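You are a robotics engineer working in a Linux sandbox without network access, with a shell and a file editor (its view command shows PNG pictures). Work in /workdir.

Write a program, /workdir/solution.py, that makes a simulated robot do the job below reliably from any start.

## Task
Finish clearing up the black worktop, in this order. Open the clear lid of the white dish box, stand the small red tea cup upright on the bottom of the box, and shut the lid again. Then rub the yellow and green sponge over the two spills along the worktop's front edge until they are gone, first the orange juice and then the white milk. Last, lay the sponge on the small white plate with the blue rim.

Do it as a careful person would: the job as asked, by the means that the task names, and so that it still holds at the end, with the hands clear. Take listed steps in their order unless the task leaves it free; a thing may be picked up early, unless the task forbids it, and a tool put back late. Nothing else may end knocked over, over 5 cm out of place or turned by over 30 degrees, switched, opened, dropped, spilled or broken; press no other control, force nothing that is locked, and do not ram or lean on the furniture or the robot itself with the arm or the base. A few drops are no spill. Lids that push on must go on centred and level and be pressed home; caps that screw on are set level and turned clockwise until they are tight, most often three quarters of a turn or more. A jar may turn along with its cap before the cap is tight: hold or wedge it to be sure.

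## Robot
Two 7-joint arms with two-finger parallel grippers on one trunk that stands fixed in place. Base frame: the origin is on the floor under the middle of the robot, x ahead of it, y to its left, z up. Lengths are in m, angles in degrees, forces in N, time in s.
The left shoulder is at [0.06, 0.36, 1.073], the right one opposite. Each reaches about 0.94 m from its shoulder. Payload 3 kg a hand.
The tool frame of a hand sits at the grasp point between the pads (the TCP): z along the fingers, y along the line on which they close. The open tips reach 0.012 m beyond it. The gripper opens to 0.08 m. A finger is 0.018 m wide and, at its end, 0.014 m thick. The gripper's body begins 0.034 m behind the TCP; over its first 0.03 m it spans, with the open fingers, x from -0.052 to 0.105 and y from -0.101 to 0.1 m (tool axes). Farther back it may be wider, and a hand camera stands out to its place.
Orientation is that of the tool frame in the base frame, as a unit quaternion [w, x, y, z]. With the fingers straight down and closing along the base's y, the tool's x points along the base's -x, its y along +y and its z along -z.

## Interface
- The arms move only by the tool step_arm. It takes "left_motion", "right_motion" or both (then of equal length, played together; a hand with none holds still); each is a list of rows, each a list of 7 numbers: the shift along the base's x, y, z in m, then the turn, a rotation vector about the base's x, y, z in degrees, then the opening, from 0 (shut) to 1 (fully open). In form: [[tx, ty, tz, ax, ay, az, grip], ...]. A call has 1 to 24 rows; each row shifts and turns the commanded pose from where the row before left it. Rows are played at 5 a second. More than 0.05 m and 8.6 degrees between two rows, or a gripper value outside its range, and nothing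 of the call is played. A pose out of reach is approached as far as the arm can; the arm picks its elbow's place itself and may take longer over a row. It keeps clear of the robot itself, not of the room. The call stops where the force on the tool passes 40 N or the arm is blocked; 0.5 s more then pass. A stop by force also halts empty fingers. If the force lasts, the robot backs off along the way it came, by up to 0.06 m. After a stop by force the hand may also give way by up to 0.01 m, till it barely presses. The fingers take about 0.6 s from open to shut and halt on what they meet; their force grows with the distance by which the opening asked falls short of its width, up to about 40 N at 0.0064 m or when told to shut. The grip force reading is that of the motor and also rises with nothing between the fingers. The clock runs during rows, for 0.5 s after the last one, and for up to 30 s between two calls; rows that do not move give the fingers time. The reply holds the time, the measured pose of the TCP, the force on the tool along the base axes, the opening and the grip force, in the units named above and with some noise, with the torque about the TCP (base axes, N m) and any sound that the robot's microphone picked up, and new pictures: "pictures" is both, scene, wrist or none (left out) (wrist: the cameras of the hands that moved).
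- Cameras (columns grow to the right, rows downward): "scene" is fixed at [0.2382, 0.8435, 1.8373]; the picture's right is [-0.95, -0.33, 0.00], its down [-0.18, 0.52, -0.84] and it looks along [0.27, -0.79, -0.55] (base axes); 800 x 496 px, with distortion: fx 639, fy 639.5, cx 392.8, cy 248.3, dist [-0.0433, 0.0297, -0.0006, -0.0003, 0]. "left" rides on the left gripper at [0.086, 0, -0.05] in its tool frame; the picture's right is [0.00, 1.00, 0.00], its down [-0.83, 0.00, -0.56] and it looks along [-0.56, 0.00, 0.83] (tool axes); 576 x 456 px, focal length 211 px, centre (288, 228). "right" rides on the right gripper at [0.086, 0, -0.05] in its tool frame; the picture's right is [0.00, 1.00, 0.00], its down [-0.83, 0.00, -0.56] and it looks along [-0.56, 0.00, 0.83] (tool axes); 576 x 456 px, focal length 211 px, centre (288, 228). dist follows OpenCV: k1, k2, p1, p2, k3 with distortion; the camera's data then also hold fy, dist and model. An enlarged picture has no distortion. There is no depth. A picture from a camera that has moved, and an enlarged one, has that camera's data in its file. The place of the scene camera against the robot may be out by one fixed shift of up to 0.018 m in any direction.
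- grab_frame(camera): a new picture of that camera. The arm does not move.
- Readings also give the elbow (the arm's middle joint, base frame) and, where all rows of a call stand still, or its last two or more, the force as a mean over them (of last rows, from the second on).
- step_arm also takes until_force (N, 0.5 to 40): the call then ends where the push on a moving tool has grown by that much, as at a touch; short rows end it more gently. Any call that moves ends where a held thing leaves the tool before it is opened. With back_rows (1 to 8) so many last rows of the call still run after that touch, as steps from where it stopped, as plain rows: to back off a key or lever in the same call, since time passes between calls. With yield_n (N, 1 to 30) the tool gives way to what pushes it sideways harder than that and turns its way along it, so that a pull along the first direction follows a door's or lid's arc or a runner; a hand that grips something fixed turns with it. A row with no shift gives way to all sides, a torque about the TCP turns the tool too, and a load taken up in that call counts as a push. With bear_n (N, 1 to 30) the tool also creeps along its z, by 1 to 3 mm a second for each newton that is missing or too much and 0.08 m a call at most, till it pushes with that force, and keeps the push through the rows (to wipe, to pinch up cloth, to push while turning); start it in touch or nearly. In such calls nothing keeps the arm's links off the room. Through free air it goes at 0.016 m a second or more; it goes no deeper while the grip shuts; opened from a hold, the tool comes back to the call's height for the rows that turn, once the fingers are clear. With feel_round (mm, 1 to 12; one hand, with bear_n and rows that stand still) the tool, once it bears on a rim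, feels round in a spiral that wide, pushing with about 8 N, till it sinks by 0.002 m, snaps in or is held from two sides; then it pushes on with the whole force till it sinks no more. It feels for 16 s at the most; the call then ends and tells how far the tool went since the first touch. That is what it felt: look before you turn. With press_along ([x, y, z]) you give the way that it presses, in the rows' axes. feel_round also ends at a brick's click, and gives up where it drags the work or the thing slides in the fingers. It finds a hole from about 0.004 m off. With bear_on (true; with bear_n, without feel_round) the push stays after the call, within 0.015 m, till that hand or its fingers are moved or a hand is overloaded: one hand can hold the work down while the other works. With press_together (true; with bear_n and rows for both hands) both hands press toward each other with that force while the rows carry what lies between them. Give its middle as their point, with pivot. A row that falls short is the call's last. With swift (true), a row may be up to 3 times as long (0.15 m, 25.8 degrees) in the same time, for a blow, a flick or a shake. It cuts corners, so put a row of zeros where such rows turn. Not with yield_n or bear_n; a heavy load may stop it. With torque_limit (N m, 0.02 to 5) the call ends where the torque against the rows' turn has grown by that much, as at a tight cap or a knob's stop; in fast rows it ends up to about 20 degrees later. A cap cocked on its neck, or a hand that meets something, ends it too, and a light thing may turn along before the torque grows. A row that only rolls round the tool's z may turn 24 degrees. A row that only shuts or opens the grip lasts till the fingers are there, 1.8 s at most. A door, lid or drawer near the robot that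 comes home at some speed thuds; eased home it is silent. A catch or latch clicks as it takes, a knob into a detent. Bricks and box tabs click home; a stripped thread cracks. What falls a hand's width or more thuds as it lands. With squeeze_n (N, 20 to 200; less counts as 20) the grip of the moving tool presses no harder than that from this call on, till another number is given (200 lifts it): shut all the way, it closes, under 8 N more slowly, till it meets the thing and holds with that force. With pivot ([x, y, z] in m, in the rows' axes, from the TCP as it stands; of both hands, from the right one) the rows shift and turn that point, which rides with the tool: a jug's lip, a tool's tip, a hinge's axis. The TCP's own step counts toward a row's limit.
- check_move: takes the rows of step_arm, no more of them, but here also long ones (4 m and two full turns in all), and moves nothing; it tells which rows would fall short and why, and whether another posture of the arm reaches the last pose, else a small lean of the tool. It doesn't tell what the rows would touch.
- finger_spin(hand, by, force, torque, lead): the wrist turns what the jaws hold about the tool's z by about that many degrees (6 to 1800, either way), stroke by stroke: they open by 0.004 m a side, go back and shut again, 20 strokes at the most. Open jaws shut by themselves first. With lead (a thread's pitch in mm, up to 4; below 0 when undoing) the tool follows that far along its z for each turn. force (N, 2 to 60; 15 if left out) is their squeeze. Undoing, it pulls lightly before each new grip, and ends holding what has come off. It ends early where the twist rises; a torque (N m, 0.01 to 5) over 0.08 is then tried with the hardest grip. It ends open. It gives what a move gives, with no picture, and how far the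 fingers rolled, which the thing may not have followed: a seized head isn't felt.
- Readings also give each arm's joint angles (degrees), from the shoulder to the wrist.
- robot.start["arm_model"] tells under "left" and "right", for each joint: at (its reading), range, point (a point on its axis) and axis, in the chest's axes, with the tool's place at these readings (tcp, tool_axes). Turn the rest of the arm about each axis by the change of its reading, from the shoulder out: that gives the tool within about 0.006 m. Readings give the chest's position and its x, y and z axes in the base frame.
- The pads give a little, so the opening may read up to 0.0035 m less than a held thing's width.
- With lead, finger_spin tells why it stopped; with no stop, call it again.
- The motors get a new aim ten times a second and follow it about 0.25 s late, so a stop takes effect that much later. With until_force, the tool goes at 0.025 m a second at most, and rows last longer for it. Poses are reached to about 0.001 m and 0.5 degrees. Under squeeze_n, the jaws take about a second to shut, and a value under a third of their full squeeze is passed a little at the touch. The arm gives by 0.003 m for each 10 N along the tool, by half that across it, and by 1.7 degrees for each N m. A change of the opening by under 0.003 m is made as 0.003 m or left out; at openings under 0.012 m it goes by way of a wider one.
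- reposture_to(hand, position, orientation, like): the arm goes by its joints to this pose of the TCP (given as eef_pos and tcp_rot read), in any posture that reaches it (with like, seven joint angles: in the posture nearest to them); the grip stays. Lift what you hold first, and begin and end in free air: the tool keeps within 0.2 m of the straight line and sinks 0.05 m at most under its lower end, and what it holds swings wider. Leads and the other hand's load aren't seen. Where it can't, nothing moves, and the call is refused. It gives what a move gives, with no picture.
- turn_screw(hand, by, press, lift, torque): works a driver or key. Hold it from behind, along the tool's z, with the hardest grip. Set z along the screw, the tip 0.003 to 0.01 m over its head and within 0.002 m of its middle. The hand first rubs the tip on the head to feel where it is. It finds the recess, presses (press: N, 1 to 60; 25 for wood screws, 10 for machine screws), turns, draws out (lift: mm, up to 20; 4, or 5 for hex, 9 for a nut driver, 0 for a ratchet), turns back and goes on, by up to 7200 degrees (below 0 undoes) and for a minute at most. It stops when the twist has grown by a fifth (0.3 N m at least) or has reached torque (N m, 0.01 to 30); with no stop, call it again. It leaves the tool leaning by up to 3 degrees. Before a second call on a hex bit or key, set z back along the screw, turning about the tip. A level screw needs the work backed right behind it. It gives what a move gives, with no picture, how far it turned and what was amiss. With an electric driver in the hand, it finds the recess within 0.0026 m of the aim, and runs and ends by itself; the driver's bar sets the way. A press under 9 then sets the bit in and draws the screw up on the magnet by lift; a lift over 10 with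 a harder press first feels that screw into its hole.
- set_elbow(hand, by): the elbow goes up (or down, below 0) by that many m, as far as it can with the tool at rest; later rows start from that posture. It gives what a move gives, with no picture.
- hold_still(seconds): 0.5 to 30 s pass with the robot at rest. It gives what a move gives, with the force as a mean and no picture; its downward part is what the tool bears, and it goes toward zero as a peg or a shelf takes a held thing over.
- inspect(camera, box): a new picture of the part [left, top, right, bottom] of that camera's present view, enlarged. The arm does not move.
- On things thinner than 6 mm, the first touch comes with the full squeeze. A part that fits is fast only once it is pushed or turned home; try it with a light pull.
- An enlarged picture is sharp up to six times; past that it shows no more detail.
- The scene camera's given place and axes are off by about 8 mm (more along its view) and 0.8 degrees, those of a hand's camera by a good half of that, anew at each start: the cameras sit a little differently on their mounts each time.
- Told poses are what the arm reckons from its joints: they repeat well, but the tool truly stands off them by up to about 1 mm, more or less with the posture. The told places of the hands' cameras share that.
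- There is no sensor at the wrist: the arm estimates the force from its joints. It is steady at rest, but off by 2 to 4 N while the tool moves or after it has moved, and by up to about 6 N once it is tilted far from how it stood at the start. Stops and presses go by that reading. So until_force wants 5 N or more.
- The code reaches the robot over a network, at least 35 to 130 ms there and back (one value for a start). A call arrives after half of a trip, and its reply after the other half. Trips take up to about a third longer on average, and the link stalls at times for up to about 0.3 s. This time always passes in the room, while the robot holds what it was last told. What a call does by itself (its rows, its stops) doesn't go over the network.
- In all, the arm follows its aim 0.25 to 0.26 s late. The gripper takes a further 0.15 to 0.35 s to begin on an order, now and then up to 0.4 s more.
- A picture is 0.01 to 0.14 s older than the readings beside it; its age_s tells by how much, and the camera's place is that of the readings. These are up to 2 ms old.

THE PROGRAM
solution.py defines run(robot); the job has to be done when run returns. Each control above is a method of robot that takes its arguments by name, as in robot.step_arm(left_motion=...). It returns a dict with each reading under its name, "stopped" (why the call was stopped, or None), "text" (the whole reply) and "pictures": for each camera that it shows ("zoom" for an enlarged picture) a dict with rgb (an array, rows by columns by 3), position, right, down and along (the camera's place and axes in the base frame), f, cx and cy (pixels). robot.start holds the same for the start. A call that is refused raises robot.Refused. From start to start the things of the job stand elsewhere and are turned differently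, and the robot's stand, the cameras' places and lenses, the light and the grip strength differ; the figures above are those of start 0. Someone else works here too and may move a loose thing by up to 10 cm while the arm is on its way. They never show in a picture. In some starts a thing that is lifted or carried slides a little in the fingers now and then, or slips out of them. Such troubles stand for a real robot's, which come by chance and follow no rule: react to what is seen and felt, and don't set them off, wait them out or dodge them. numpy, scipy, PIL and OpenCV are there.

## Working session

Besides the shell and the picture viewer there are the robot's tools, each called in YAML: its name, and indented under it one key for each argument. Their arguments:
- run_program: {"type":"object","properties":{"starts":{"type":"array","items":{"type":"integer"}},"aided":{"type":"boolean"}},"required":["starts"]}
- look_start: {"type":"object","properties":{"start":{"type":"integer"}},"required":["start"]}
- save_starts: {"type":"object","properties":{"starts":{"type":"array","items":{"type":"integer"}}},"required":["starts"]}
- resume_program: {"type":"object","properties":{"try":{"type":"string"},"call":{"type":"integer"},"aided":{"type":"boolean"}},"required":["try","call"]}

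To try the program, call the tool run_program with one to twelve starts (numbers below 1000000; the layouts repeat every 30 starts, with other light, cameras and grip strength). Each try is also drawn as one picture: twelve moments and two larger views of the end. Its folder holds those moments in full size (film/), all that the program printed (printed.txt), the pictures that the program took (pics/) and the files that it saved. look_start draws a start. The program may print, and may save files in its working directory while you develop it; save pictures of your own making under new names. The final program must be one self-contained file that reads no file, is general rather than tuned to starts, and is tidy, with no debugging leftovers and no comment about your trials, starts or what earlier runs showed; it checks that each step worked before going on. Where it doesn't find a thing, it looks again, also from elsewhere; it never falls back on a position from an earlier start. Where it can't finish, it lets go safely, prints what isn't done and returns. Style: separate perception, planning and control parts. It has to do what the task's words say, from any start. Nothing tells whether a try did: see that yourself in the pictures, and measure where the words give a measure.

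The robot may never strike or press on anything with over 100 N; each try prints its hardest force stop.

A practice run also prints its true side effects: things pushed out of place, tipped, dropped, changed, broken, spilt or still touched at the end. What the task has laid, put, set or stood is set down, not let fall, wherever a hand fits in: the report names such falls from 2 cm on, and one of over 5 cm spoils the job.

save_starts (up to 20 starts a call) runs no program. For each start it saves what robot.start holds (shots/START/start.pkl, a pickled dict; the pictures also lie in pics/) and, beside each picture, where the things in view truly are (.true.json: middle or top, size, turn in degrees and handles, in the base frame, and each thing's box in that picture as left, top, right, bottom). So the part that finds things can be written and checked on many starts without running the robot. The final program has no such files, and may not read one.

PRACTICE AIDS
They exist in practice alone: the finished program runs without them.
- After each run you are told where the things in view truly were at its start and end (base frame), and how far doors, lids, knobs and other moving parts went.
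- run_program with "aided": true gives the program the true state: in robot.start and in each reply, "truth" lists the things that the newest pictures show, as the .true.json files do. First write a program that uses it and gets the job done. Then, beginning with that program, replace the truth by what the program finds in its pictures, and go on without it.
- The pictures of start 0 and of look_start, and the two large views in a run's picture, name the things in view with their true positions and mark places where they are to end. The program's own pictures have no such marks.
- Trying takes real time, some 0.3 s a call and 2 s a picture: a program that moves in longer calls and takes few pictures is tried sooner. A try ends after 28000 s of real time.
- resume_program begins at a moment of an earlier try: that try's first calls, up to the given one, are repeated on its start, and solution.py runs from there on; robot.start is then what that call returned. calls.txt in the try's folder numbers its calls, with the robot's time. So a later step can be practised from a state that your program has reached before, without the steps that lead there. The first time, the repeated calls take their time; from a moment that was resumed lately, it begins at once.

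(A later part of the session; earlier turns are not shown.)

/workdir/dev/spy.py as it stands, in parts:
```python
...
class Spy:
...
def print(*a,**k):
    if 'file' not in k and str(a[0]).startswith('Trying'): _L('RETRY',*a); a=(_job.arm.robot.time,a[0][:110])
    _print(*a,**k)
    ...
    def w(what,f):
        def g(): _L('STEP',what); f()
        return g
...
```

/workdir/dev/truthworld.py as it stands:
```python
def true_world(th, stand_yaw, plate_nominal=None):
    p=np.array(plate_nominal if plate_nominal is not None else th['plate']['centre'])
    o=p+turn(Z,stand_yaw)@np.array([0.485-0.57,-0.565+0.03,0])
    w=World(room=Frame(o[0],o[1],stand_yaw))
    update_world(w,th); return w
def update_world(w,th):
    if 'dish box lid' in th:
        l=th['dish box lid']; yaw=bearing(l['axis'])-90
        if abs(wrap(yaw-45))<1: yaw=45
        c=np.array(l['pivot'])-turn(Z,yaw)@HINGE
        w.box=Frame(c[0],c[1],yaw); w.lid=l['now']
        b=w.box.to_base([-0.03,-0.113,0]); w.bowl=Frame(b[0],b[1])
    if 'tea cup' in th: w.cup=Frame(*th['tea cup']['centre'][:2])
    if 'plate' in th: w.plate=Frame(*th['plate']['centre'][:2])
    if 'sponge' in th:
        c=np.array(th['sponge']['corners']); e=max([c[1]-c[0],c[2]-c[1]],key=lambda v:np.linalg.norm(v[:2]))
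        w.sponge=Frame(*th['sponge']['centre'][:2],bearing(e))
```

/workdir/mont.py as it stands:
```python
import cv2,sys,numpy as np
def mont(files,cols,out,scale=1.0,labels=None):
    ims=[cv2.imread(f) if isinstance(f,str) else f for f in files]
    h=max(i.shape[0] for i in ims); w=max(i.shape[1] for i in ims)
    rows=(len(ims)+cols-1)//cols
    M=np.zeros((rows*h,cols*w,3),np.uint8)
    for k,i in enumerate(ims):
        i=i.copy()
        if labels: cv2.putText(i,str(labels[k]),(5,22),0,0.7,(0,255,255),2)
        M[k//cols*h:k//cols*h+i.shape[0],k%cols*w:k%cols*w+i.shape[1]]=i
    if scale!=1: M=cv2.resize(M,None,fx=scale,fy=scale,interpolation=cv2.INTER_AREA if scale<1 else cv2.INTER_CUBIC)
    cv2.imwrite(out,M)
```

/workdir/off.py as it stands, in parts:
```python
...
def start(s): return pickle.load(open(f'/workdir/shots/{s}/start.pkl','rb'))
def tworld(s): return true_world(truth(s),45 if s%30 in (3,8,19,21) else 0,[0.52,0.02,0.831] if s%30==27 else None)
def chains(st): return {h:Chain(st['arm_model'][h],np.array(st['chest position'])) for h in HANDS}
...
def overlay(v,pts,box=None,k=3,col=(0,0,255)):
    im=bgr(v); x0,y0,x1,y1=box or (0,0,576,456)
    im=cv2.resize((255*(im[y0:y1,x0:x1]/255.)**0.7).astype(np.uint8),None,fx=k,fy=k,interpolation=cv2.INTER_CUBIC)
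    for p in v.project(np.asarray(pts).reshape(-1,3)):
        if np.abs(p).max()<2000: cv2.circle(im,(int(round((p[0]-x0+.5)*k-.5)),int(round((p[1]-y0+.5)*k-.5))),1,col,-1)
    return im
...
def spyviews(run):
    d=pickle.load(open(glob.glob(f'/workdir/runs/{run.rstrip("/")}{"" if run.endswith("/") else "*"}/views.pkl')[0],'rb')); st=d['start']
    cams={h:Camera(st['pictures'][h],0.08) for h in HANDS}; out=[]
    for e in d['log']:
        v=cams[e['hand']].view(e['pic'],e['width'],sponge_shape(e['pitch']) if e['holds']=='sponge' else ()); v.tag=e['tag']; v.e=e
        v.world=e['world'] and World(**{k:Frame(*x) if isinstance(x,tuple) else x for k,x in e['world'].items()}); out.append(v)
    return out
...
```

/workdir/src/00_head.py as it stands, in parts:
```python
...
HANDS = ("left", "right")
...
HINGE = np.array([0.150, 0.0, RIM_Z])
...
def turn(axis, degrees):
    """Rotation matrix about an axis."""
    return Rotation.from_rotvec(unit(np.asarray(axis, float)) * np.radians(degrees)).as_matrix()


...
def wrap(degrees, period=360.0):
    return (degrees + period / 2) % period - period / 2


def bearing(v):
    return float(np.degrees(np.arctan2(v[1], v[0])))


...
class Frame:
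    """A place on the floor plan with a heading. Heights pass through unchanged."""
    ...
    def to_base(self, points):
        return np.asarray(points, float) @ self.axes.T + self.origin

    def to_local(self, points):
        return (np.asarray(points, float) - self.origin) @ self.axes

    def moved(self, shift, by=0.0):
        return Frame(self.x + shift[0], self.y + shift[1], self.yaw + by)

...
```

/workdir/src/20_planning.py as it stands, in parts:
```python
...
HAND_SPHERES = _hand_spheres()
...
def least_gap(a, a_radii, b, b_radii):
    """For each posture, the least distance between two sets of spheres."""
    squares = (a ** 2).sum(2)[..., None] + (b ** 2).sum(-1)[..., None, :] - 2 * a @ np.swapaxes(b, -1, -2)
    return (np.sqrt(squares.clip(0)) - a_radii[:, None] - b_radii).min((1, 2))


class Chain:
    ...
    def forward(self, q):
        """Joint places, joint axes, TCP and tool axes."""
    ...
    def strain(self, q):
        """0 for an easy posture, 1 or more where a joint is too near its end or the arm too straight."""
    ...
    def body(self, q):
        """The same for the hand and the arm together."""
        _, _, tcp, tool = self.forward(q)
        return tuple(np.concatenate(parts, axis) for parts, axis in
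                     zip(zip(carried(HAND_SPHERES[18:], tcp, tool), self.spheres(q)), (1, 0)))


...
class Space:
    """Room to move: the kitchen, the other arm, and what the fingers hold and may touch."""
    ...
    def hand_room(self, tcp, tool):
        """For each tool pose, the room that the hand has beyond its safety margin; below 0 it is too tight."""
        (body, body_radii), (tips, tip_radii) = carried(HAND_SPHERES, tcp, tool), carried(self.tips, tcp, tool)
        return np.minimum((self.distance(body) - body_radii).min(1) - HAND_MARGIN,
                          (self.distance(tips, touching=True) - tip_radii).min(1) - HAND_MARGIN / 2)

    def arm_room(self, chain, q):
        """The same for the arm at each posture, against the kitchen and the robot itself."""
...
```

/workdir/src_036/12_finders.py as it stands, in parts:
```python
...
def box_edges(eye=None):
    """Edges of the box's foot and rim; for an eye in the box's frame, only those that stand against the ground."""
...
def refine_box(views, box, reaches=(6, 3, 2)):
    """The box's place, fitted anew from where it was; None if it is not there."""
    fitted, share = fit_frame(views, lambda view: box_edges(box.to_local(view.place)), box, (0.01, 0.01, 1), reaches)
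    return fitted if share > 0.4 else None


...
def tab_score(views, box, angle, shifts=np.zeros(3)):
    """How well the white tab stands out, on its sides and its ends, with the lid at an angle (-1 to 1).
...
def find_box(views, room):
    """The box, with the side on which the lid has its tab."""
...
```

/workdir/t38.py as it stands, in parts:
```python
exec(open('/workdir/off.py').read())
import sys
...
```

View /workdir/runs/037_start39/film.png

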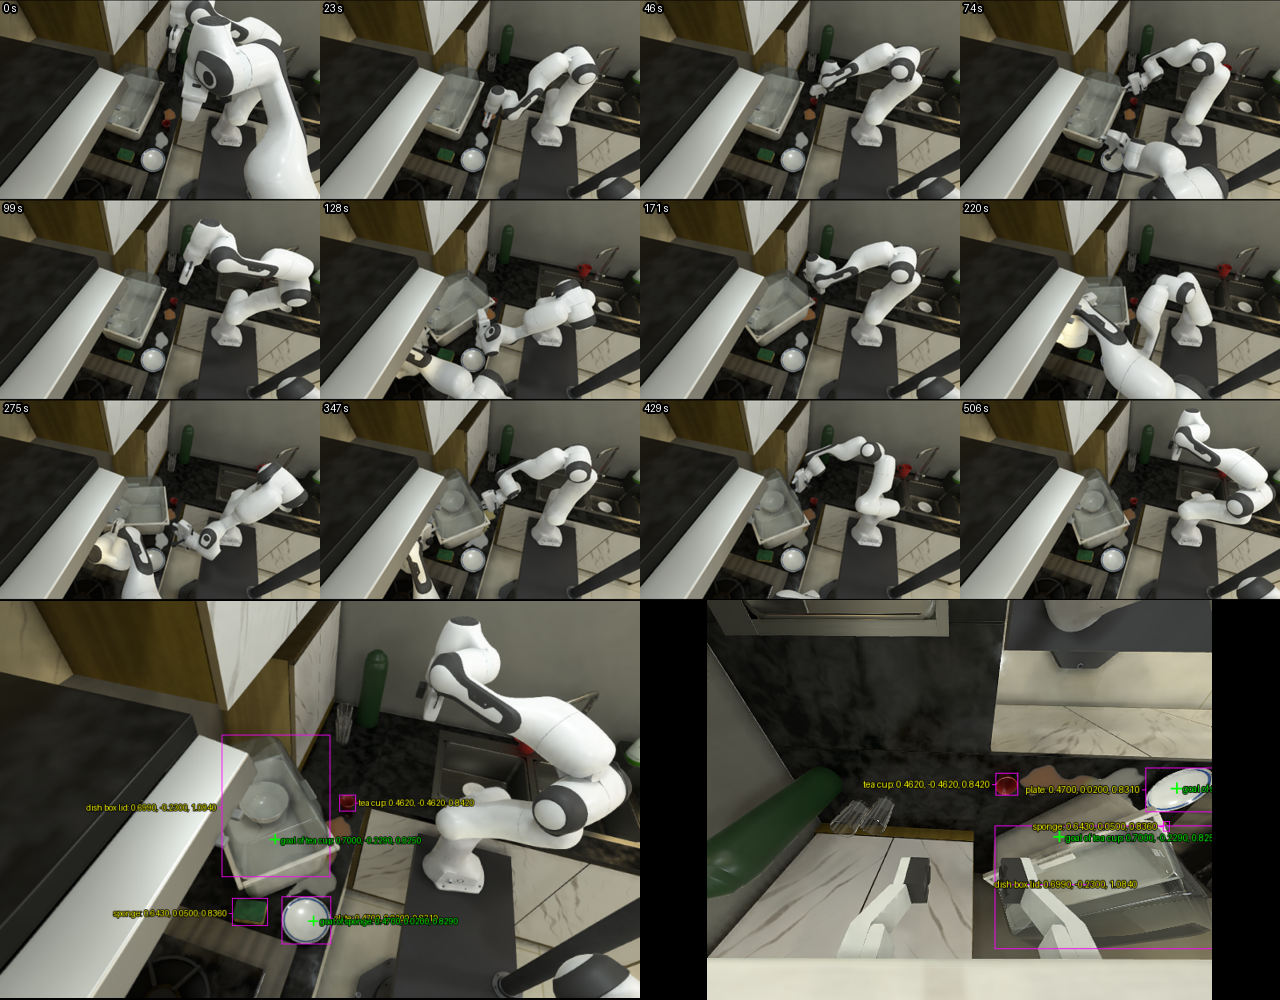

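```bash
cd /workdir && grep -n -B7 -A3 "REFUSED\|and right" runs/037_start39/log.txt | cut -c1-250 | head -120
```

```text
60-38 60.9 reposture_to left {} [0.535, -0.0762, 0.9848] F [-0.6, 2.5, -1.3] w 0.0401 0.0 q [48.5, 19.1, 5.5, 125.3, -121.2, 64.5, 58.8]  {}
61-39 61.7 step_arm left {} [0.5351, -0.0761, 0.9848] F [-0.5, 2.4, -1.2] w 0.0401 0.2 q [48.5, 19.1, 5.5, 125.3, -121.2, 64.5, 58.8]  {}
62-40 63.5 step_arm left {} [0.5758, -0.0765, 0.9823] F [-0.1, 3.8, -1.7] w 0.0401 0.1 q [46.1, 22.7, 4.1, 119.8, -123.6, 60.9, 58.4]  {}
63-41 65.5 step_arm left {'squeeze_n': 20} [0.5747, -0.0766, 0.9801] F [-2.2, 5.9, -2.0] w 0.019 20.5 q [46.2, 22.9, 4.1, 119.9, -123.7, 61.5, 58.5]  {}
64-42 67.0 step_arm right {} [0.5535, -0.5061, 0.9823] F [-5.6, -9.3, 2.4] w 0.0401 0.1 q [-11.2, 5.4, -23.5, 140.2, 91.9, 69.5, -53.1]  {}
65-43 69.0 step_arm right {'squeeze_n': 20} [0.5543, -0.5052, 0.9814] F [-3.3, -6.8, 3.3] w 0.0214 21.3 q [-11.1, 5.5, -23.4, 140.3, 92.4, 69.5, -53.5]  {}
66-44 74.4 step_arm left {'until_force': 25} [0.5432, -0.0237, 0.9803] F [3.8, 6.3, -4.5] w 0.0187 20.1 q [45.7, 15.2, 3.7, 131.9, -126.4, 63.6, 63.4]  {}
67:      and right [0.5213, -0.4532, 0.9819] F [0.1, -10.8, 0.8] w 0.0214
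68-45 75.8 step_arm left {} [0.5418, -0.0238, 0.9814] F [0.8, 3.6, -2.5] w 0.0396 0.0 q [45.6, 14.7, 3.8, 132.1, -126.2, 62.7, 62.9]  {}
69-46 77.5 step_arm right {} [0.5205, -0.4525, 0.9814] F [-0.2, -4.1, 0.0] w 0.0403 0.0 q [-8.8, -3.0, -21.2, 150.2, 95.2, 64.5, -55.8]  {}
70-47 78.7 step_arm left {} [0.5026, -0.0217, 0.9861] F [0.4, 3.8, -2.4] w 0.0396 0.1 q [47.5, 10.8, 5.8, 137.3, -122.8, 65.3, 62.7]  {}
--
93-67 113.4 reposture_to left {} [0.6224, 0.0387, 0.985] F [0.3, 1.1, 1.7] w 0.0396 0.1 q [20.8, 19.0, -1.9, 125.0, 121.9, 62.6, -59.7]  {}
94-68 114.2 step_arm left {} [0.6221, 0.0387, 0.9853] F [0.3, 0.6, 2.2] w 0.0396 0.0 q [20.8, 18.9, -1.9, 125.1, 121.9, 62.4, -59.7]  {}
95-69 115.7 step_arm left {} [0.6366, 0.0036, 0.9816] F [1.0, 2.9, 1.7] w 0.0396 0.0 q [22.5, 22.9, -0.3, 119.4, 124.0, 59.8, -58.9]  {}
96-70 117.9 step_arm left {'squeeze_n': 20} [0.6356, 0.0037, 0.98] F [-1.4, 5.9, 1.7] w 0.019 19.6 q [22.5, 23.0, -0.2, 119.7, 124.7, 60.0, -59.8]  {}
97-71 119.5 step_arm right {} [0.5271, -0.3026, 0.9813] F [0.2, -4.2, 0.1] w 0.0401 0.1 q [-57.5, -21.9, 82.2, 155.8, -117.8, 51.4, 78.1]  {}
98-72 121.4 step_arm right {'squeeze_n': 20} [0.5272, -0.3028, 0.9808] F [0.9, -4.8, -0.5] w 0.0187 20.2 q [-57.6, -21.9, 82.3, 155.8, -117.7, 51.4, 77.9]  {}
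99-73 127.9 step_arm left {'until_force': 25} [0.7567, -0.0009, 0.9801] F [0.2, 0.0, 1.7] w 0.0187 18.3 q [15.6, 53.7, -4.0, 70.2, 91.0, 84.1, -33.6]  {}
100:      and right [0.5113, -0.2138, 0.9803] F [1.0, -7.5, 0.2] w 0.0185
101-74 129.2 step_arm left {} [0.7564, -0.0016, 0.9816] F [0.4, -1.2, 4.4] w 0.0398 0.4 q [15.8, 53.4, -4.2, 70.3, 90.8, 83.9, -33.1]  {}
102-75 130.6 step_arm right {} [0.5111, -0.2135, 0.9811] F [0.7, -3.9, -0.1] w 0.0396 0.1 q [-71.9, -30.5, 112.5, 137.3, -61.0, 67.8, 51.8]  {}
103-76 131.6 step_arm left {} [0.7605, 0.0375, 0.986] F [-0.5, -0.4, 3.0] w 0.0398 0.1 q [12.9, 52.2, -4.8, 71.7, 89.3, 86.9, -33.6]  {}
--
113-86 148.3 reposture_to right {} [0.3962, -0.2332, 1.3304] F [0.5, -1.4, -0.7] w 0.0794 0.1 q [-9.5, -42.8, 18.9, 119.6, 11.4, 88.5, 7.5]  {}
114-87 149.1 step_arm right {} [0.3961, -0.233, 1.3306] F [0.1, -1.9, 0.0] w 0.0794 0.0 q [-9.5, -42.7, 19.0, 119.4, 11.3, 88.6, 7.5]  {}
115-   view 7 survey<move_box
116-       refine_box Frame(x=0.6894404808339292, y=-0.24350667761521005, yaw=147.34581133918346)
117-89 152.2 step_arm right {} [0.3961, -0.233, 1.3306] F [0.2, -2.0, -0.1] w 0.0396 0.1 q [-9.5, -42.7, 18.9, 119.4, 11.3, 88.6, 7.5]  {}
118-90 153.9 reposture_to right {} [0.4574, -0.1758, 1.2103] F [-0.1, -3.2, 0.3] w 0.0396 0.0 q [-13.9, -37.6, 44.4, 132.4, -19.7, 66.2, 32.6]  {}
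119-91 155.5 reposture_to right {} [0.4361, -0.0692, 1.0544] F [0.4, -3.6, 0.0] w 0.0396 0.0 q [-20.2, -33.5, 71.3, 145.3, -49.6, 44.0, 57.0]  {}
120:REFUSED reposture_to [-31.75264226356916, -34.228787669243275, 75.5425269556066, 163.4128554576684, -88.75019130721365, 48.007309404698084, 67.38997905574318] it found no way there; nothing moved
121-92 157.5 reposture_to right {} [0.4752, -0.1789, 1.1238] F [1.0, -3.1, -0.7] w 0.0396 0.0 q [-20.7, -37.9, 61.8, 148.9, -67.0, 53.1, 68.2]  {}
122:REFUSED reposture_to [-31.75264226356916, -34.228787669243275, 75.5425269556066, 163.4128554576684, -88.75019130721365, 48.007309404698084, 67.38997905574318] it found no way there; nothing moved
123-93 158.9 reposture_to right {} [0.4455, -0.2152, 1.0124] F [-0.2, -4.7, 0.9] w 0.0396 0.0 q [-22.0, -26.9, 69.5, 159.6, -84.7, 58.5, 62.3]  {}
124:REFUSED reposture_to [-31.75264226356916, -34.228787669243275, 75.5425269556066, 163.4128554576684, -88.75019130721365, 48.007309404698084, 67.38997905574318] it found no way there; nothing moved
125-94 160.7 reposture_to right {} [0.448, -0.1573, 1.0457] F [1.1, -3.4, -0.2] w 0.0396 0.1 q [-16.2, -21.8, 68.3, 152.1, -79.1, 66.3, 59.6]  {}
126:REFUSED reposture_to [-31.75264226356916, -34.228787669243275, 75.5425269556066, 163.4128554576684, -88.75019130721365, 48.007309404698084, 67.38997905574318] it found no way there; nothing moved
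127-RETRY Trying again, as the right arm found no free way.
128-STEP open the lid
129-95 162.2 step_arm right {} [0.4482, -0.1572, 1.0457] F [1.1, -3.4, -0.3] w 0.0797 0.0 q [-16.2, -21.8, 68.3, 152.1, -79.1, 66.3, 59.6]  {}
--
150-114 192.2 reposture_to left {} [0.6063, -0.0047, 0.9944] F [-0.4, 1.3, 1.2] w 0.0398 0.1 q [29.5, 14.8, 0.7, 122.7, 133.1, 36.8, -58.9]  {}
151-115 193.0 step_arm left {} [0.6069, -0.0044, 0.9941] F [-0.2, 1.3, 1.4] w 0.0398 0.0 q [29.5, 14.8, 0.7, 122.6, 133.1, 36.9, -58.9]  {}
152-116 194.8 step_arm left {} [0.6261, -0.0351, 0.9827] F [-5.1, 6.8, 3.6] w 0.0396 0.0 q [30.8, 20.7, 1.3, 115.7, 135.0, 35.3, -59.7]  {}
153-117 196.6 step_arm left {'squeeze_n': 20} [0.6264, -0.0362, 0.982] F [-3.9, 2.5, 2.1] w 0.0204 19.9 q [30.8, 20.9, 1.4, 115.6, 135.3, 35.6, -59.8]  {}
154-118 198.2 step_arm right {} [0.4775, -0.2742, 0.9808] F [0.5, -3.3, -0.6] w 0.0396 0.1 q [4.7, -7.1, 30.5, 161.3, -106.9, 72.4, -112.8]  {}
155-119 201.1 step_arm right {'squeeze_n': 20} [0.4776, -0.2744, 0.9806] F [0.6, -3.0, -3.2] w 0.0187 20.4 q [4.7, -7.2, 30.4, 161.3, -106.9, 72.2, -112.8]  {}
156-120 208.4 step_arm left {'until_force': 25} [0.7669, -0.0294, 0.982] F [-3.0, 4.8, 7.1] w 0.0202 19.2 q [19.5, 51.8, -3.8, 68.5, 83.1, 72.0, -26.5]  {}
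157:      and right [0.5053, -0.1324, 0.9802] F [4.3, -4.8, -2.6] w 0.0187
158-121 210.6 step_arm left {} [0.767, -0.0286, 0.9817] F [0.2, 2.2, 2.0] w 0.0398 0.1 q [19.4, 51.8, -3.7, 68.5, 83.2, 72.1, -26.5]  {}
159-122 212.7 step_arm right {} [0.5045, -0.1308, 0.9807] F [-0.2, -3.0, 0.2] w 0.0396 0.0 q [19.0, 31.0, 35.2, 114.0, -71.8, 116.2, -119.4]  {}
160-123 214.4 step_arm left {} [0.7706, 0.0059, 0.9951] F [0.2, 0.8, 2.4] w 0.0401 0.1 q [17.1, 49.2, -4.4, 70.8, 81.6, 74.5, -26.9]  {}
--
171-134 234.5 reposture_to right {} [0.398, -0.232, 1.3337] F [-0.8, -1.2, -1.0] w 0.0797 0.1 q [20.6, -39.8, 2.0, 120.3, -4.3, 85.6, 22.5]  {}
172-135 235.3 step_arm right {} [0.398, -0.2319, 1.3337] F [-0.8, -1.3, -0.9] w 0.0797 0.0 q [20.6, -39.7, 2.0, 120.3, -4.3, 85.7, 22.4]  {}
173-   view 10 survey<move_box
174-       refine_box Frame(x=0.6949202268985446, y=-0.23810762180302864, yaw=110.36453617309071)
175-137 238.7 step_arm right {} [0.398, -0.2319, 1.3337] F [-0.9, -1.3, -0.9] w 0.0396 0.0 q [20.6, -39.7, 2.0, 120.3, -4.3, 85.7, 22.4]  {}
176-138 240.4 reposture_to right {} [0.4171, -0.1934, 1.3247] F [0.8, -4.5, 0.0] w 0.0396 0.1 q [7.0, -47.5, 27.6, 136.6, -41.4, 63.2, 47.8]  {}
177-139 242.0 reposture_to right {} [0.4155, -0.1036, 1.2183] F [1.5, -4.2, 0.9] w 0.0396 0.1 q [-5.7, -54.2, 53.0, 152.5, -78.7, 42.2, 72.8]  {}
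178:REFUSED reposture_to [-19.75052774311279, -62.51147295320547, 78.83159117751042, 168.65729538914772, -115.34700064356437, 18.95035653748006, 97.99602310024662] it found no way there; nothing moved
179-140 243.4 reposture_to right {} [0.3928, -0.0953, 1.1173] F [-0.8, -4.6, 0.1] w 0.0396 0.0 q [-9.7, -60.2, 70.5, 161.6, -98.5, 39.5, 80.7]  {}
180:REFUSED reposture_to [-19.75052774311279, -62.51147295320547, 78.83159117751042, 168.65729538914772, -115.34700064356437, 18.950356537480065, 97.9960231002466] it found no way there; nothing moved
181-141 244.8 reposture_to right {} [0.3955, -0.0712, 1.0119] F [-0.4, -3.5, 1.0] w 0.0396 0.0 q [-20.8, -62.8, 85.8, 158.0, -107.9, 26.6, 87.8]  {}
182:REFUSED reposture_to [-19.75052774311279, -62.51147295320547, 78.83159117751042, 168.65729538914772, -115.34700064356437, 18.950356537480065, 97.9960231002466] it found no way there; nothing moved
183-142 246.1 reposture_to right {} [0.3536, -0.0527, 1.0532] F [-0.6, -4.2, -1.2] w 0.0396 0.1 q [-8.5, -69.1, 81.1, 162.4, -121.7, 27.4, 85.6]  {}
184:REFUSED reposture_to [-19.75052774311279, -62.51147295320547, 78.83159117751042, 168.65729538914772, -115.34700064356437, 18.950356537480065, 97.9960231002466] it found no way there; nothing moved
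185-RETRY Trying again, as the right arm found no free way.
186-STEP open the lid
187-143 247.5 step_arm right {} [0.3537, -0.0527, 1.0531] F [-0.6, -4.2, -1.1] w 0.0797 0.1 q [-8.5, -69.1, 81.2, 162.4, -121.6, 27.4, 85.6]  {}
--
207-161 276.8 reposture_to left {} [0.7002, -0.0229, 0.9933] F [0.7, 0.7, 1.9] w 0.0401 0.1 q [-33.5, 72.1, 76.4, 110.2, 6.8, -2.8, 7.1]  {}
208-162 277.5 step_arm left {} [0.7006, -0.0234, 0.9931] F [1.0, 0.7, 1.7] w 0.0401 0.0 q [-33.4, 72.1, 76.3, 110.0, 6.8, -2.8, 7.1]  {}
209-163 279.1 step_arm left {} [0.7144, -0.0552, 0.9825] F [-0.7, 8.9, 5.1] w 0.0403 0.3 q [-27.2, 75.0, 75.1, 103.5, 6.2, -3.0, 6.4]  {}
210-164 281.1 step_arm left {'squeeze_n': 20} [0.7134, -0.0569, 0.9819] F [1.8, 5.1, 4.5] w 0.0197 20.3 q [-26.9, 74.5, 74.8, 103.3, 6.3, -2.6, 6.6]  {}
211-165 282.9 step_arm right {} [0.4276, -0.167, 0.9809] F [-0.9, -3.2, -0.4] w 0.0396 0.0 q [-22.2, -17.9, 76.7, 158.9, -90.7, 64.0, -114.4]  {}
212-166 284.8 step_arm right {'squeeze_n': 20} [0.4271, -0.1677, 0.9798] F [0.1, -3.0, -0.7] w 0.0187 20.0 q [-22.3, -17.8, 77.0, 159.0, -90.8, 64.2, -114.2]  {}
213-167 291.7 step_arm left {'until_force': 25} [0.7928, -0.0791, 0.9816] F [2.4, 6.4, 5.3] w 0.0197 19.8 q [-4.3, 84.4, 71.6, 45.1, 1.8, 57.6, 0.8]  {}
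214:      and right [0.4883, -0.0481, 0.9799] F [0.8, -6.1, 0.2] w 0.0187
215-168 294.0 step_arm left {} [0.7935, -0.0784, 0.9812] F [0.9, 1.9, 0.8] w 0.0394 0.0 q [-4.2, 84.5, 71.6, 44.7, 1.9, 57.9, 0.7]  {}
216-169 295.3 step_arm right {} [0.4882, -0.0465, 0.981] F [0.3, -3.5, -0.2] w 0.0396 0.1 q [-70.5, -41.2, 123.0, 118.7, -47.0, 75.2, -138.0]  {}
217-170 297.1 step_arm left {} [0.7953, -0.046, 0.9942] F [1.0, -0.4, 3.1] w 0.0396 0.1 q [-10.4, 81.9, 71.8, 51.9, 2.7, 57.4, 0.5]  {}
--
239-191 330.9 reposture_to left {} [0.5695, -0.0238, 0.9941] F [1.4, 1.5, 2.2] w 0.0396 0.0 q [-42.7, 71.0, 80.8, 134.6, 3.9, -15.8, -170.9]  {}
240-192 331.7 step_arm left {} [0.5695, -0.0239, 0.9941] F [1.6, 1.7, 2.1] w 0.0396 0.1 q [-42.7, 70.9, 80.8, 134.6, 4.0, -15.6, -170.9]  {}
241-193 333.2 step_arm left {} [0.5812, -0.0582, 0.9818] F [-0.1, 3.6, 3.0] w 0.0398 0.4 q [-35.6, 72.5, 78.3, 128.7, 2.9, -16.7, -170.3]  {}
242-194 335.2 step_arm left {'squeeze_n': 20} [0.5809, -0.0591, 0.982] F [-0.1, 1.7, 1.5] w 0.0197 19.9 q [-35.5, 72.3, 78.2, 128.6, 2.9, -16.7, -170.2]  {}
243-195 337.0 step_arm right {} [0.598, -0.3978, 0.9838] F [-4.9, -16.1, 7.7] w 0.0403 1.2 q [-14.7, 20.2, -10.3, 118.3, 68.9, 90.0, -51.3]  {}
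244-196 339.2 step_arm right {'squeeze_n': 20} [0.5983, -0.3973, 0.9823] F [-3.6, -15.5, 3.8] w 0.0199 18.3 q [-14.6, 20.2, -10.3, 118.3, 68.6, 89.5, -51.2]  {}
245-197 346.6 step_arm left {'until_force': 25} [0.7264, -0.013, 0.9818] F [3.3, 10.0, 3.3] w 0.0197 19.7 q [-20.5, 83.8, 77.5, 63.7, -5.0, 70.2, -183.1]  {}
246:      and right [0.5167, -0.2837, 0.9822] F [-1.8, -14.9, 3.2] w 0.0199
247-198 347.9 step_arm left {} [0.727, -0.0144, 0.9833] F [7.7, 5.6, 4.4] w 0.0396 0.2 q [-20.2, 83.9, 77.6, 63.3, -4.7, 70.2, -182.8]  {}
248-199 349.3 step_arm right {} [0.5153, -0.2827, 0.9804] F [-4.8, -11.7, -2.1] w 0.0391 0.0 q [-2.0, -10.6, 1.0, 158.4, 124.9, 50.5, -62.4]  {}
249-200 350.4 step_arm left {} [0.7388, 0.0162, 0.994] F [1.5, -1.5, 3.1] w 0.0396 0.0 q [-21.2, 83.2, 77.6, 60.0, -4.5, 74.9, -183.0]  {}
--
264-214 375.9 reposture_to right {} [0.614, -0.4352, 0.9857] F [-1.0, -2.4, -0.2] w 0.0401 0.0 q [-80.8, 36.6, 57.4, 122.8, 61.3, 65.9, -46.8]  {}
265-215 376.7 step_arm right {} [0.6139, -0.4352, 0.9857] F [-1.1, -2.4, -0.1] w 0.0401 0.1 q [-80.9, 36.5, 57.4, 122.8, 61.4, 65.9, -46.8]  {}
266-216 377.7 step_arm left {} [0.2666, 0.5658, 1.2569] F [0.4, 0.1, -0.6] w 0.0396 0.2 q [-45.3, -50.1, 0.2, 135.0, 0.1, 90.0, -45.3]  {}
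267-217 380.4 reposture_to left {} [0.4284, 0.5085, 1.1952] F [0.2, -0.6, -0.3] w 0.0396 0.1 q [-16.4, -22.0, 3.8, 122.9, -18.2, 92.1, -22.0]  {}
268-218 382.0 reposture_to left {} [0.5569, 0.3125, 1.0894] F [0.9, 0.2, -0.8] w 0.0396 0.1 q [6.1, 6.3, 14.3, 111.0, -37.0, 94.3, 1.8]  {}
269-219 384.2 reposture_to left {} [0.4453, 0.1209, 1.0907] F [0.4, 1.1, -3.1] w 0.0396 0.1 q [30.2, 5.8, 19.8, 114.0, -39.1, 104.5, -2.5]  {}
270-220 385.8 reposture_to left {} [0.2747, 0.0109, 1.1002] F [0.0, 2.6, -5.0] w 0.0396 0.0 q [65.0, 4.9, 14.5, 117.6, -40.7, 113.9, -7.1]  {}
271:REFUSED reposture_to [70.99127445453075, 30.337539825869378, 7.097708576221233, 91.17765519653202, -54.54819943706763, 112.7254811831491, 14.548848397887207] it found no way there; nothing moved
272:REFUSED reposture_to [79.49530319097225, 48.3921421071396, -2.273198304381296, 76.30213829843355, -71.55311839136552, 106.70822023454109, 35.55142619035398] it found no way there; nothing moved
273:REFUSED reposture_to [74.28195788968175, 30.630352419695342, 6.0241072411066625, 96.79142515546944, -36.72987807506375, 108.2257811598991, -2.0972947010391376] it found no way there; nothing moved
274:REFUSED reposture_to [66.97615654531529, 41.28120457964538, 17.632617722246998, 82.78154498356645, -76.55584663308534, 117.37389276119826, 23.87522155654066] it found no way there; nothing moved
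275-RETRY Trying again, as the left arm found no free way.
276-STEP open the lid
277-221 388.8 step_arm right {} [0.6143, -0.4349, 0.9858] F [0.1, -3.6, -0.2] w 0.0799 0.0 q [-80.8, 36.5, 57.4, 122.7, 61.4, 65.9, -46.8]  {}
--
292-234 408.8 reposture_to right {} [0.5093, -0.449, 0.9364] F [-0.5, -1.5, -0.3] w 0.0401 0.0 q [-45.5, 10.6, 22.1, 128.9, 32.9, 70.3, -41.3]  {}
293-235 410.6 reposture_to right {} [0.6145, -0.4372, 0.986] F [-1.8, -3.4, 0.4] w 0.0401 0.1 q [-80.5, 36.7, 57.0, 122.3, 61.0, 66.3, -46.6]  {}
294-236 411.3 step_arm right {} [0.6145, -0.4375, 0.9855] F [-1.6, -3.5, 0.7] w 0.0401 0.0 q [-80.6, 36.7, 57.0, 122.3, 61.1, 66.2, -46.7]  {}
295-237 412.3 step_arm left {} [0.2673, 0.5663, 1.2565] F [1.2, 1.2, 0.4] w 0.0396 0.1 q [-45.0, -49.9, 0.1, 134.9, 0.1, 90.1, -45.1]  {}
296-238 414.7 reposture_to left {} [0.437, 0.4995, 1.2038] F [-0.7, -0.1, 0.3] w 0.0396 0.0 q [0.6, -16.2, -9.9, 115.1, -19.4, 102.0, -31.7]  {}
297-239 417.6 reposture_to left {} [0.5533, 0.2562, 1.1443] F [-0.1, 1.4, -2.6] w 0.0396 0.0 q [48.3, 17.2, -21.8, 95.5, -39.1, 114.1, -17.9]  {}
298-240 419.6 reposture_to left {} [0.4714, -0.1323, 1.3247] F [0.7, 3.0, -2.9] w 0.0396 0.0 q [88.4, 33.0, -40.4, 52.2, -32.0, 105.5, 6.2]  {}
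299:REFUSED reposture_to [102.08567874486977, 64.80856143870544, -44.79542093275272, 66.850096013343, -35.91292816939634, 95.72748136043086, 25.974619929771073] it found no way there; nothing moved
300-241 420.9 reposture_to left {} [0.4514, -0.2403, 1.1699] F [0.0, 3.9, -3.0] w 0.0396 0.1 q [94.1, 48.3, -45.4, 55.0, -23.9, 92.8, 18.0]  {}
```

```bash
cd /workdir && cat > t40.py <<'E'
exec(open('/workdir/off.py').read())
import re
C=chains(start(9)); ref=[]; acc=[]
for f in sorted(glob.glob('runs/03[2-7]*/log.txt')):
    last=None
    for l in open(f):
        if l.startswith('REFUSED reposture'):
            ref.append((f[5:18],last,np.array(eval(l[l.index('['):l.index(']')+1]))))
        m=re.match(r'\d+ [\d.]+ (reposture_to|step_arm) (\w+) .* q (\[.*?\])',l)
        if m:
            last=m[2]; acc.append((f[5:18],m[2],np.array(eval(m[3])),m[1]))
def feats(h,q):
    ch=C[h]; centres,radii=ch.body(q); first=len(HAND_SPHERES)-18
    near,gripper=slice(0,first+4),slice(0,first-4); forearm,upper=slice(first+4,first+11),slice(-3,None)
    column=ch.shoulder+np.array([0.03,-0.05,-0.13,-0.21,-0.29])[:,None]*Z
    j=ch.forward(q)[0]
    return np.c_[least_gap(centres[:,near],radii[near],column,np.array([0.12,0.12,0.075,0.075,0.1])),least_gap(centres[:,near],radii[near],centres[:,upper],radii[upper]),least_gap(centres[:,gripper],radii[gripper],centres[:,forearm],radii[forearm]),np.linalg.norm(j[:,4]-ch.shoulder,axis=1),ch.strain(np.atleast_2d(q)),j[:,4]-ch.shoulder]
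seen=set()
for f,h,q in ref:
    if tuple(q.round()) in seen: continue
    seen.add(tuple(q.round())); print(f,h,q.round(),feats(h,q)[0])
for h in HANDS:
  for kind in ('reposture_to','step_arm'):
    Q=np.array([q for f,a,q,k in acc if a==h and k==kind]); F=feats(h,Q); print(h,kind,len(Q))
    for c in range(4):
        i=np.argsort(F[:,c])[:3]; print('  ',c,[(F[k,c].round(3).item(),Q[k].round().astype(int).tolist()) for k in i])
print(C['right'].low,C['right'].high)
E
python3 t40.py
```

```text
035_start208/ right [-26. -62.   7. 127.   7.  86. -33.] [0.202 0.299 0.077 0.466 0.    0.088 0.017 0.457]
037_start39/l right [-32. -34.  76. 163. -89.  48.  67.] [0.036 0.149 0.123 0.273 0.379 0.199 0.186 0.015]
037_start39/l right [ -20.  -63.   79.  169. -115.   19.   98.] [0.009 0.136 0.103 0.243 0.962 0.136 0.2   0.021]
037_start39/l left [ 71.  30.   7.  91. -55. 113.  15.] [ 0.372  0.339  0.089  0.61   0.     0.14  -0.584  0.102]
037_start39/l left [ 79.  48.  -2.  76. -72. 107.  36.] [ 0.439  0.363  0.09   0.654  0.     0.136 -0.639 -0.002]
037_start39/l left [ 74.  31.   6.  97. -37. 108.  -2.] [ 0.352  0.337  0.098  0.59   0.     0.111 -0.576  0.063]
037_start39/l left [ 67.  41.  18.  83. -77. 117.  24.] [ 0.418  0.349  0.081  0.636  0.     0.116 -0.623  0.05 ]
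037_start39/l left [102.  65. -45.  67. -36.  96.  26.] [ 0.466  0.373  0.101  0.676  0.     0.149 -0.659 -0.028]
037_start39/l left [ 95.  52. -41.  64. -23.  83.  25.] [ 0.492  0.375  0.113  0.681  0.     0.206 -0.64   0.112]
037_start39/l left [106.  72. -45.  65. -24. 106.  19.] [ 0.439  0.365  0.093  0.681  0.     0.097 -0.667 -0.093]
037_start39/l left [-67. -73. 112.  72.  -7.  85.  13.] [ 0.465  0.376  0.114  0.665  0.     0.156 -0.646  0.004]
037_start39/l left [  54.   64.   42.   63. -101.  129.   37.] [ 0.467  0.348  0.068  0.683  0.     0.157 -0.665 -0.013]
037_start39/l left [ 47.  63.  47.  83. -91. 108.  23.] [ 0.411  0.358  0.09   0.636  0.     0.118 -0.62  -0.076]
037_start39/l left [ 39.  45.  54. 101. -72. 101.  13.] [ 0.353  0.343  0.101  0.574  0.     0.088 -0.566  0.029]
left reposture_to 372
   0 [(0.025, [25, -31, -39, 168, -44, 39, 84]), (0.026, [25, -31, -39, 168, -44, 39, 84]), (0.026, [25, -31, -39, 168, -43, 39, 84])]
   1 [(0.149, [25, -31, -39, 168, -44, 39, 84]), (0.149, [25, -31, -39, 168, -44, 39, 84]), (0.15, [25, -31, -39, 168, -43, 39, 84])]
   2 [(0.062, [-13, -28, 3, 148, 29, 111, -30]), (0.066, [-33, -24, -12, 124, 6, 94, -41]), (0.066, [-45, -50, 0, 135, 0, 90, -45])]
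   3 [(0.243, [10, -39, -17, 169, -13, 48, 60]), (0.244, [19, -40, -28, 168, -21, 49, 65]), (0.244, [25, -31, -39, 168, -44, 39, 84])]
left step_arm 483
   0 [(0.024, [23, -31, -37, 169, -42, 38, 83]), (0.024, [25, -7, -43, 168, -47, 15, 88]), (0.025, [25, -31, -39, 168, -44, 39, 84])]
   1 [(0.146, [25, -16, -42, 169, -46, 23, 86]), (0.146, [25, -16, -42, 169, -47, 23, 87]), (0.146, [25, -18, -42, 169, -46, 25, 87])]
   2 [(0.066, [-45, -50, 0, 135, 0, 90, -45]), (0.066, [-45, -50, 0, 135, 0, 90, -45]), (0.066, [-45, -50, 0, 135, 0, 90, -45])]
   3 [(0.242, [23, -31, -37, 169, -42, 38, 83]), (0.242, [25, -16, -42, 169, -46, 23, 86]), (0.243, [25, -18, -42, 169, -46, 25, 87])]
right reposture_to 1009
   0 [(0.008, [77, -25, -31, 168, -91, 83, 98]), (0.019, [30, -33, -24, 166, -110, 21, 79]), (0.023, [30, -32, -25, 165, -111, 21, 80])]
   1 [(0.134, [77, -25, -31, 168, -91, 83, 98]), (0.144, [30, -33, -24, 166, -110, 21, 79]), (0.146, [30, -32, -25, 165, -111, 21, 80])]
   2 [(0.062, [-16, 21, -12, 116, 66, 93, -51]), (0.062, [7, -24, 28, 105, -11, 115, -27]), (0.064, [-19, -37, 14, 120, -6, 102, -36])]
   3 [(0.247, [77, -25, -31, 168, -91, 83, 98]), (0.251, [-10, -21, 8, 167, -23, -10, 23]), (0.255, [6, -24, 0, 166, -1, 66, 32])]
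right step_arm 2494
   0 [(0.008, [77, -25, -31, 168, -91, 83, 98]), (0.015, [51, -48, -25, 164, -76, 56, 63]), (0.015, [51, -48, -25, 164, -76, 56, 63])]
   1 [(0.134, [77, -25, -31, 168, -91, 83, 98]), (0.144, [30, -33, -24, 166, -110, 21, 79]), (0.145, [71, -19, -38, 165, -104, 75, 101])]
   2 [(0.053, [4, -26, 5, 70, 3, 136, 10]), (0.057, [2, -28, 6, 72, 4, 135, 10]), (0.062, [-16, 21, -12, 116, 66, 93, -51])]
   3 [(0.246, [61, -3, -56, 168, -25, 8, 29]), (0.247, [77, -25, -31, 168, -91, 83, 98]), (0.248, [44, -21, -43, 168, -35, 26, 33])]
[-164.  -99. -164.    6. -164.  -33. -209.] [164.  99. 164. 174. 164. 179. 119.]
```

```bash
cd /workdir && cat > t41.py <<'E'
exec(open('/workdir/off.py').read())
C=chains(start(9)); w=tworld(9); w.cup=Frame(0.462,-0.462); w.bowl=None
far=(np.full((1,3),9.),np.zeros(1))
A=Frame(0.6894,-0.2435,147.35); B=Frame(0.6949,-0.2381,110.36)
for tag,box,q in [('REF',A,[-31.75,-34.23,75.54,163.41,-88.75,48.0,67.39]),('ok',A,[-20.7,-37.9,61.8,148.9,-67.0,53.1,68.2]),('ok',A,[-22.0,-26.9,69.5,159.6,-84.7,58.5,62.3]),('ok',A,[-16.2,-21.8,68.3,152.1,-79.1,66.3,59.6]),
  ('REF',B,[-19.75,-62.5,78.83,168.66,-115.35,18.95,98.0]),('ok',B,[-9.7,-60.2,70.5,161.6,-98.5,39.5,80.7]),('ok',B,[-20.8,-62.8,85.8,158.0,-107.9,26.6,87.8]),('ok',B,[-8.5,-69.1,81.1,162.4,-121.7,27.4,85.6]),('ok',B,[-22.2,-17.9,76.7,158.9,-90.7,64.0,-114.4])]:
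    ch=C['right']; q=np.array([q]); sp=Space(replace(w,box=box),far,0.04); j,_,tcp,tool=ch.forward(q); c,r=ch.body(q)
    col=np.hypot(*(c[0]-ch.shoulder)[:,:2].T)-r; low=c[0][:,2]<ch.shoulder[2]+0.05
    print(tag,'tcp',tcp[0],'z',tool[0][:,2],'hand',sp.hand_room(tcp,tool),'arm',sp.arm_room(ch,q),'elbow',j[0,3],'wrist',j[0,4],'flange',tcp[0]-0.21*tool[0][:,2])
E
python3 t41.py; grep -c . runs/037_start39/log.txt; grep -B4 -A3 "and right" runs/037_start55/log.txt | cut -c1-150
```

```text
REF tcp [ 0.444 -0.252  0.985] z [ 0.837 -0.536 -0.105] hand [0.031] arm [0.036] elbow [-0.035 -0.207  1.346] wrist [ 0.259 -0.174  1.087] flange [ 0.268 -0.14   1.007]
ok tcp [ 0.475 -0.179  1.123] z [ 0.772 -0.624 -0.122] hand [0.066] arm [0.115] elbow [-0.067 -0.234  1.346] wrist [ 0.275 -0.11   1.198] flange [ 0.313 -0.048  1.149]
ok tcp [ 0.445 -0.215  1.012] z [ 0.832 -0.548 -0.084] hand [0.048] arm [0.057] elbow [-0.02  -0.244  1.368] wrist [ 0.254 -0.142  1.106] flange [ 0.271 -0.1    1.03 ]
ok tcp [ 0.448 -0.157  1.045] z [ 0.828 -0.553 -0.09 ] hand [0.082] arm [0.098] elbow [-0.004 -0.261  1.378] wrist [ 0.252 -0.091  1.133] flange [ 0.274 -0.041  1.064]
REF tcp [ 0.391 -0.188  0.985] z [ 0.991 -0.08  -0.105] hand [0.03] arm [0.009] elbow [-0.17  -0.192  1.233] wrist [ 0.196 -0.16   1.093] flange [ 0.183 -0.171  1.007]
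ok tcp [ 0.393 -0.095  1.117] z [ 0.963 -0.059  0.262] hand [0.079] arm [0.039] elbow [-0.184 -0.239  1.254] wrist [ 0.17  -0.109  1.143] flange [ 0.19  -0.082  1.062]
ok tcp [ 0.395 -0.071  1.011] z [0.995 0.082 0.053] hand [0.066] arm [0.067] elbow [-0.171 -0.184  1.223] wrist [ 0.184 -0.084  1.088] flange [ 0.186 -0.088  1.   ]
ok tcp [ 0.354 -0.053  1.053] z [0.942 0.296 0.158] hand [0.092] arm [0.046] elbow [-0.215 -0.236  1.197] wrist [ 0.139 -0.095  1.104] flange [ 0.156 -0.115  1.02 ]
ok tcp [ 0.428 -0.168  0.98 ] z [ 0.904 -0.415 -0.105] hand [0.005] arm [0.06] elbow [ 0.017 -0.256  1.379] wrist [ 0.233 -0.118  1.082] flange [ 0.238 -0.08   1.002]
369
18 33.1 step_arm left {'squeeze_n': 20} [0.7061, -0.0543, 0.9825] F [0.3, -0.9, 4.4] w 0.0197 18.5 q [-88.0, -73.3, 106.9, 106.7, 0.8, -10.2, -16.4]  
19 34.7 step_arm right {} [0.704, -0.4804, 0.9808] F [4.2, -0.4, 0.8] w 0.0402 0.0 q [-17.5, 26.0, -8.8, 116.1, 104.7, 75.9, -52.0]  {}
20 36.9 step_arm right {'squeeze_n': 20} [0.7037, -0.4813, 0.9794] F [0.7, -2.2, 1.0] w 0.0194 19.1 q [-17.6, 26.2, -8.7, 116.1, 104.8, 76.0, -51.8]  
21 43.7 step_arm left {'until_force': 25} [0.5767, -0.0305, 0.9826] F [7.5, 0.1, 5.9] w 0.0194 17.8 q [-64.4, -72.4, 101.9, 132.0, 3.5, -12.7, -13.7] 
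      and right [0.5784, -0.4577, 0.9795] F [5.5, -2.2, -0.1] w 0.0192
22 45.7 step_arm left {} [0.5766, -0.0307, 0.9826] F [0.3, 0.1, -1.7] w 0.0403 0.0 q [-64.4, -72.4, 101.9, 132.0, 3.5, -12.7, -13.7]  {}
23 47.8 step_arm right {} [0.5775, -0.4578, 0.9804] F [4.5, -1.2, 1.0] w 0.0402 0.1 q [-20.0, 10.8, -11.1, 139.2, 100.0, 79.6, -59.3]  {}
24 49.0 step_arm left {} [0.5356, -0.0303, 0.9931] F [1.0, 0.0, 0.6] w 0.0403 0.1 q [-56.3, -71.4, 99.6, 137.8, 3.9, -10.8, -13.5]  {}
--
120 204.8 step_arm left {'squeeze_n': 20} [0.5823, -0.0289, 0.9824] F [2.4, 0.6, 6.0] w 0.0195 18.8 q [-65.9, -72.4, 101.7, 131.7, 0.8, -14.9, -11.8] 
121 206.4 step_arm right {} [0.5806, -0.4549, 0.9807] F [3.9, -0.5, -0.2] w 0.0398 0.1 q [1.8, 12.3, -32.6, 139.6, 103.6, 82.7, -59.3]  {}
122 208.6 step_arm right {'squeeze_n': 20} [0.5799, -0.4555, 0.9795] F [2.8, -1.1, 0.5] w 0.0194 18.0 q [1.6, 12.6, -32.5, 139.6, 103.7, 83.2, -59.4] 
123 215.1 step_arm left {'until_force': 25} [0.6962, -0.0524, 0.9824] F [-4.8, 2.0, 5.2] w 0.0195 18.6 q [-86.2, -73.6, 105.7, 108.9, -2.2, -11.2, -12
      and right [0.697, -0.4793, 0.9797] F [4.1, -0.6, -1.2] w 0.0192
124 216.8 step_arm left {} [0.6961, -0.0526, 0.9823] F [0.3, 0.0, -0.1] w 0.0394 0.1 q [-86.1, -73.7, 105.6, 109.0, -2.2, -11.2, -12.6]  {}
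125 218.2 step_arm right {} [0.697, -0.4793, 0.9806] F [5.4, 0.1, 0.5] w 0.0402 0.1 q [-0.2, 27.7, -28.1, 117.8, 109.5, 83.0, -50.3]  {}
126 219.4 step_arm left {} [0.66, -0.0519, 0.9932] F [2.5, -0.4, 0.2] w 0.0395 0.0 q [-79.5, -71.4, 103.9, 116.0, -2.3, -11.6, -12.7]  {}
```

```bash
cd /workdir && cat > t42.py <<'E'
exec(open('/workdir/off.py').read())
import sys
V=spyviews(sys.argv[1]); ims=[]
for i,v in enumerate(V):
    if not v.tag.startswith('survey') or not v.world: continue
    l=v.e['truth']['dish box lid']; yaw=bearing(l['axis'])-90; c=np.array(l['pivot'])-turn(Z,yaw)@HINGE; T=Frame(c[0],c[1],yaw)
    b=refine_box([v],v.world.box); b2=b and refine_box([v],b); f=find_box([v],v.world.room)
    e=lambda b: b and (np.round((b.origin-T.origin)[:2]*1000,1),round(wrap(b.yaw-T.yaw),1))
    print(i,v.tag,'true',c[:2],round(yaw%360,1),'lid',l['now'],'belief',e(v.world.box),'fit',e(b),'again',e(b2),'find',e(f),'tab',round(float(tab_score([v],T,0.0)),2),round(float(tab_score([v],T.moved((0,0),180),0.0)),2))
    if b: ims.append(overlay(v,b.to_base(box_edges(b.to_local(v.place))[:,0]),(120,130,460,400),2))
mont(ims[:9],3,'v/a.png')
E
python3 t42.py 037_start39/
```

```text
0 survey<open_lid true [ 0.728 -0.285] 177.1 lid -0.0 belief (array([-1.5, -0.7]), 0.2) fit (array([-1.8,  0.1]), -0.1) again (array([-1.8,  0.1]), -0.1) find (array([-187.6,    8.3]), -179.2) tab 0.99 0.3
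2 survey<see_spills true [ 0.728 -0.285] 177.1 lid -0.0 belief (array([-1.7, -0. ]), -0.1) fit (array([-1.9, -0.6]), -0.3) again (array([-1.9, -0.6]), -0.3) find (array([-145.6,  143.9]), -179.7) tab 1.0 0.27
6 survey<move_box true [ 0.697 -0.231] 177.1 lid -0.0 belief (array([-3.1, -3.3]), np.float64(-0.3)) fit (array([-2.1, -1.1]), -0.3) again (array([-2., -1.]), -0.2) find (array([-2.2, -0.8]), 0.2) tab 1.0 0.35
7 survey<move_box true [ 0.694 -0.24 ] 148.1 lid -0.0 belief (array([-2.8,  5.6]), np.float64(-0.5)) fit (array([-5. , -3.2]), -0.7) again (array([-5. , -3.2]), -0.7) find (array([-5. , -3.1]), -0.5) tab 0.95 0.25
8 survey<open_lid true [ 0.694 -0.24 ] 148.1 lid -0.0 belief (array([-4.8, -3.1]), -0.7) fit (array([-5.1, -3.3]), -0.7) again (array([-5.1, -3.2]), -0.7) find (array([-5., -3.]), -0.5) tab 0.91 0.16
10 survey<move_box true [ 0.699 -0.237] 110.4 lid -0.0 belief (array([-7.3,  2.5]), np.float64(0.2)) fit (array([-4.6, -1.5]), -0.0) again (array([-4.6, -1.5]), -0.0) find (array([-4.7, -1.6]), -0.1) tab 0.44 0.26
11 survey<open_lid true [ 0.699 -0.237] 110.4 lid -0.0 belief (array([-4.4, -1.5]), -0.1) fit (array([-4.8, -2. ]), -0.1) again (array([-4.8, -2. ]), -0.1) find (array([-4.9, -2. ]), -0.1) tab 0.51 0.39
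13 survey<move_box true [ 0.7   -0.238] 83.1 lid -0.0 belief (array([-8.3,  4.2]), np.float64(-0.3)) fit (array([-0.4, -2.3]), -0.6) again (array([-0.5, -2.7]), -0.7) find None tab 0.02 -0.43
14 survey<move_box true [ 0.699 -0.229] 43.0 lid 1.1 belief (array([-6.8, -4.3]), np.float64(-0.4)) fit (array([-2.9, -1. ]), -0.3) again (array([-2.9, -1. ]), -0.3) find (array([-2.9, -1. ]), -0.0) tab 0.82 -0.56
15 survey<open_lid true [ 0.699 -0.229] 43.0 lid 1.1 belief (array([-4.6,  0.8]), -0.2) fit (array([-4. , -0.3]), -0.2) again (array([-3.8, -0.5]), -0.2) find (array([-3.8, -0.5]), -0.0) tab 0.87 -0.53
17 survey<open_lid true [ 0.699 -0.229] 43.0 lid 1.1 belief (array([-3.9, -0.5]), -0.2) fit (array([-2.9, -1.8]), -0.3) again (array([-2.8, -2. ]), -0.3) find (array([-3. , -1.5]), 0.0) tab 0.85 -0.51
19 survey<open_lid true [ 0.699 -0.229] 43.0 lid 1.1 belief (array([-2.9, -1.7]), -0.2) fit (array([-3.4, -1.2]), -0.3) again (array([-5.1,  0.9]), -0.3) find (array([-3.6, -0.9]), -0.0) tab 0.86 -0.54
```

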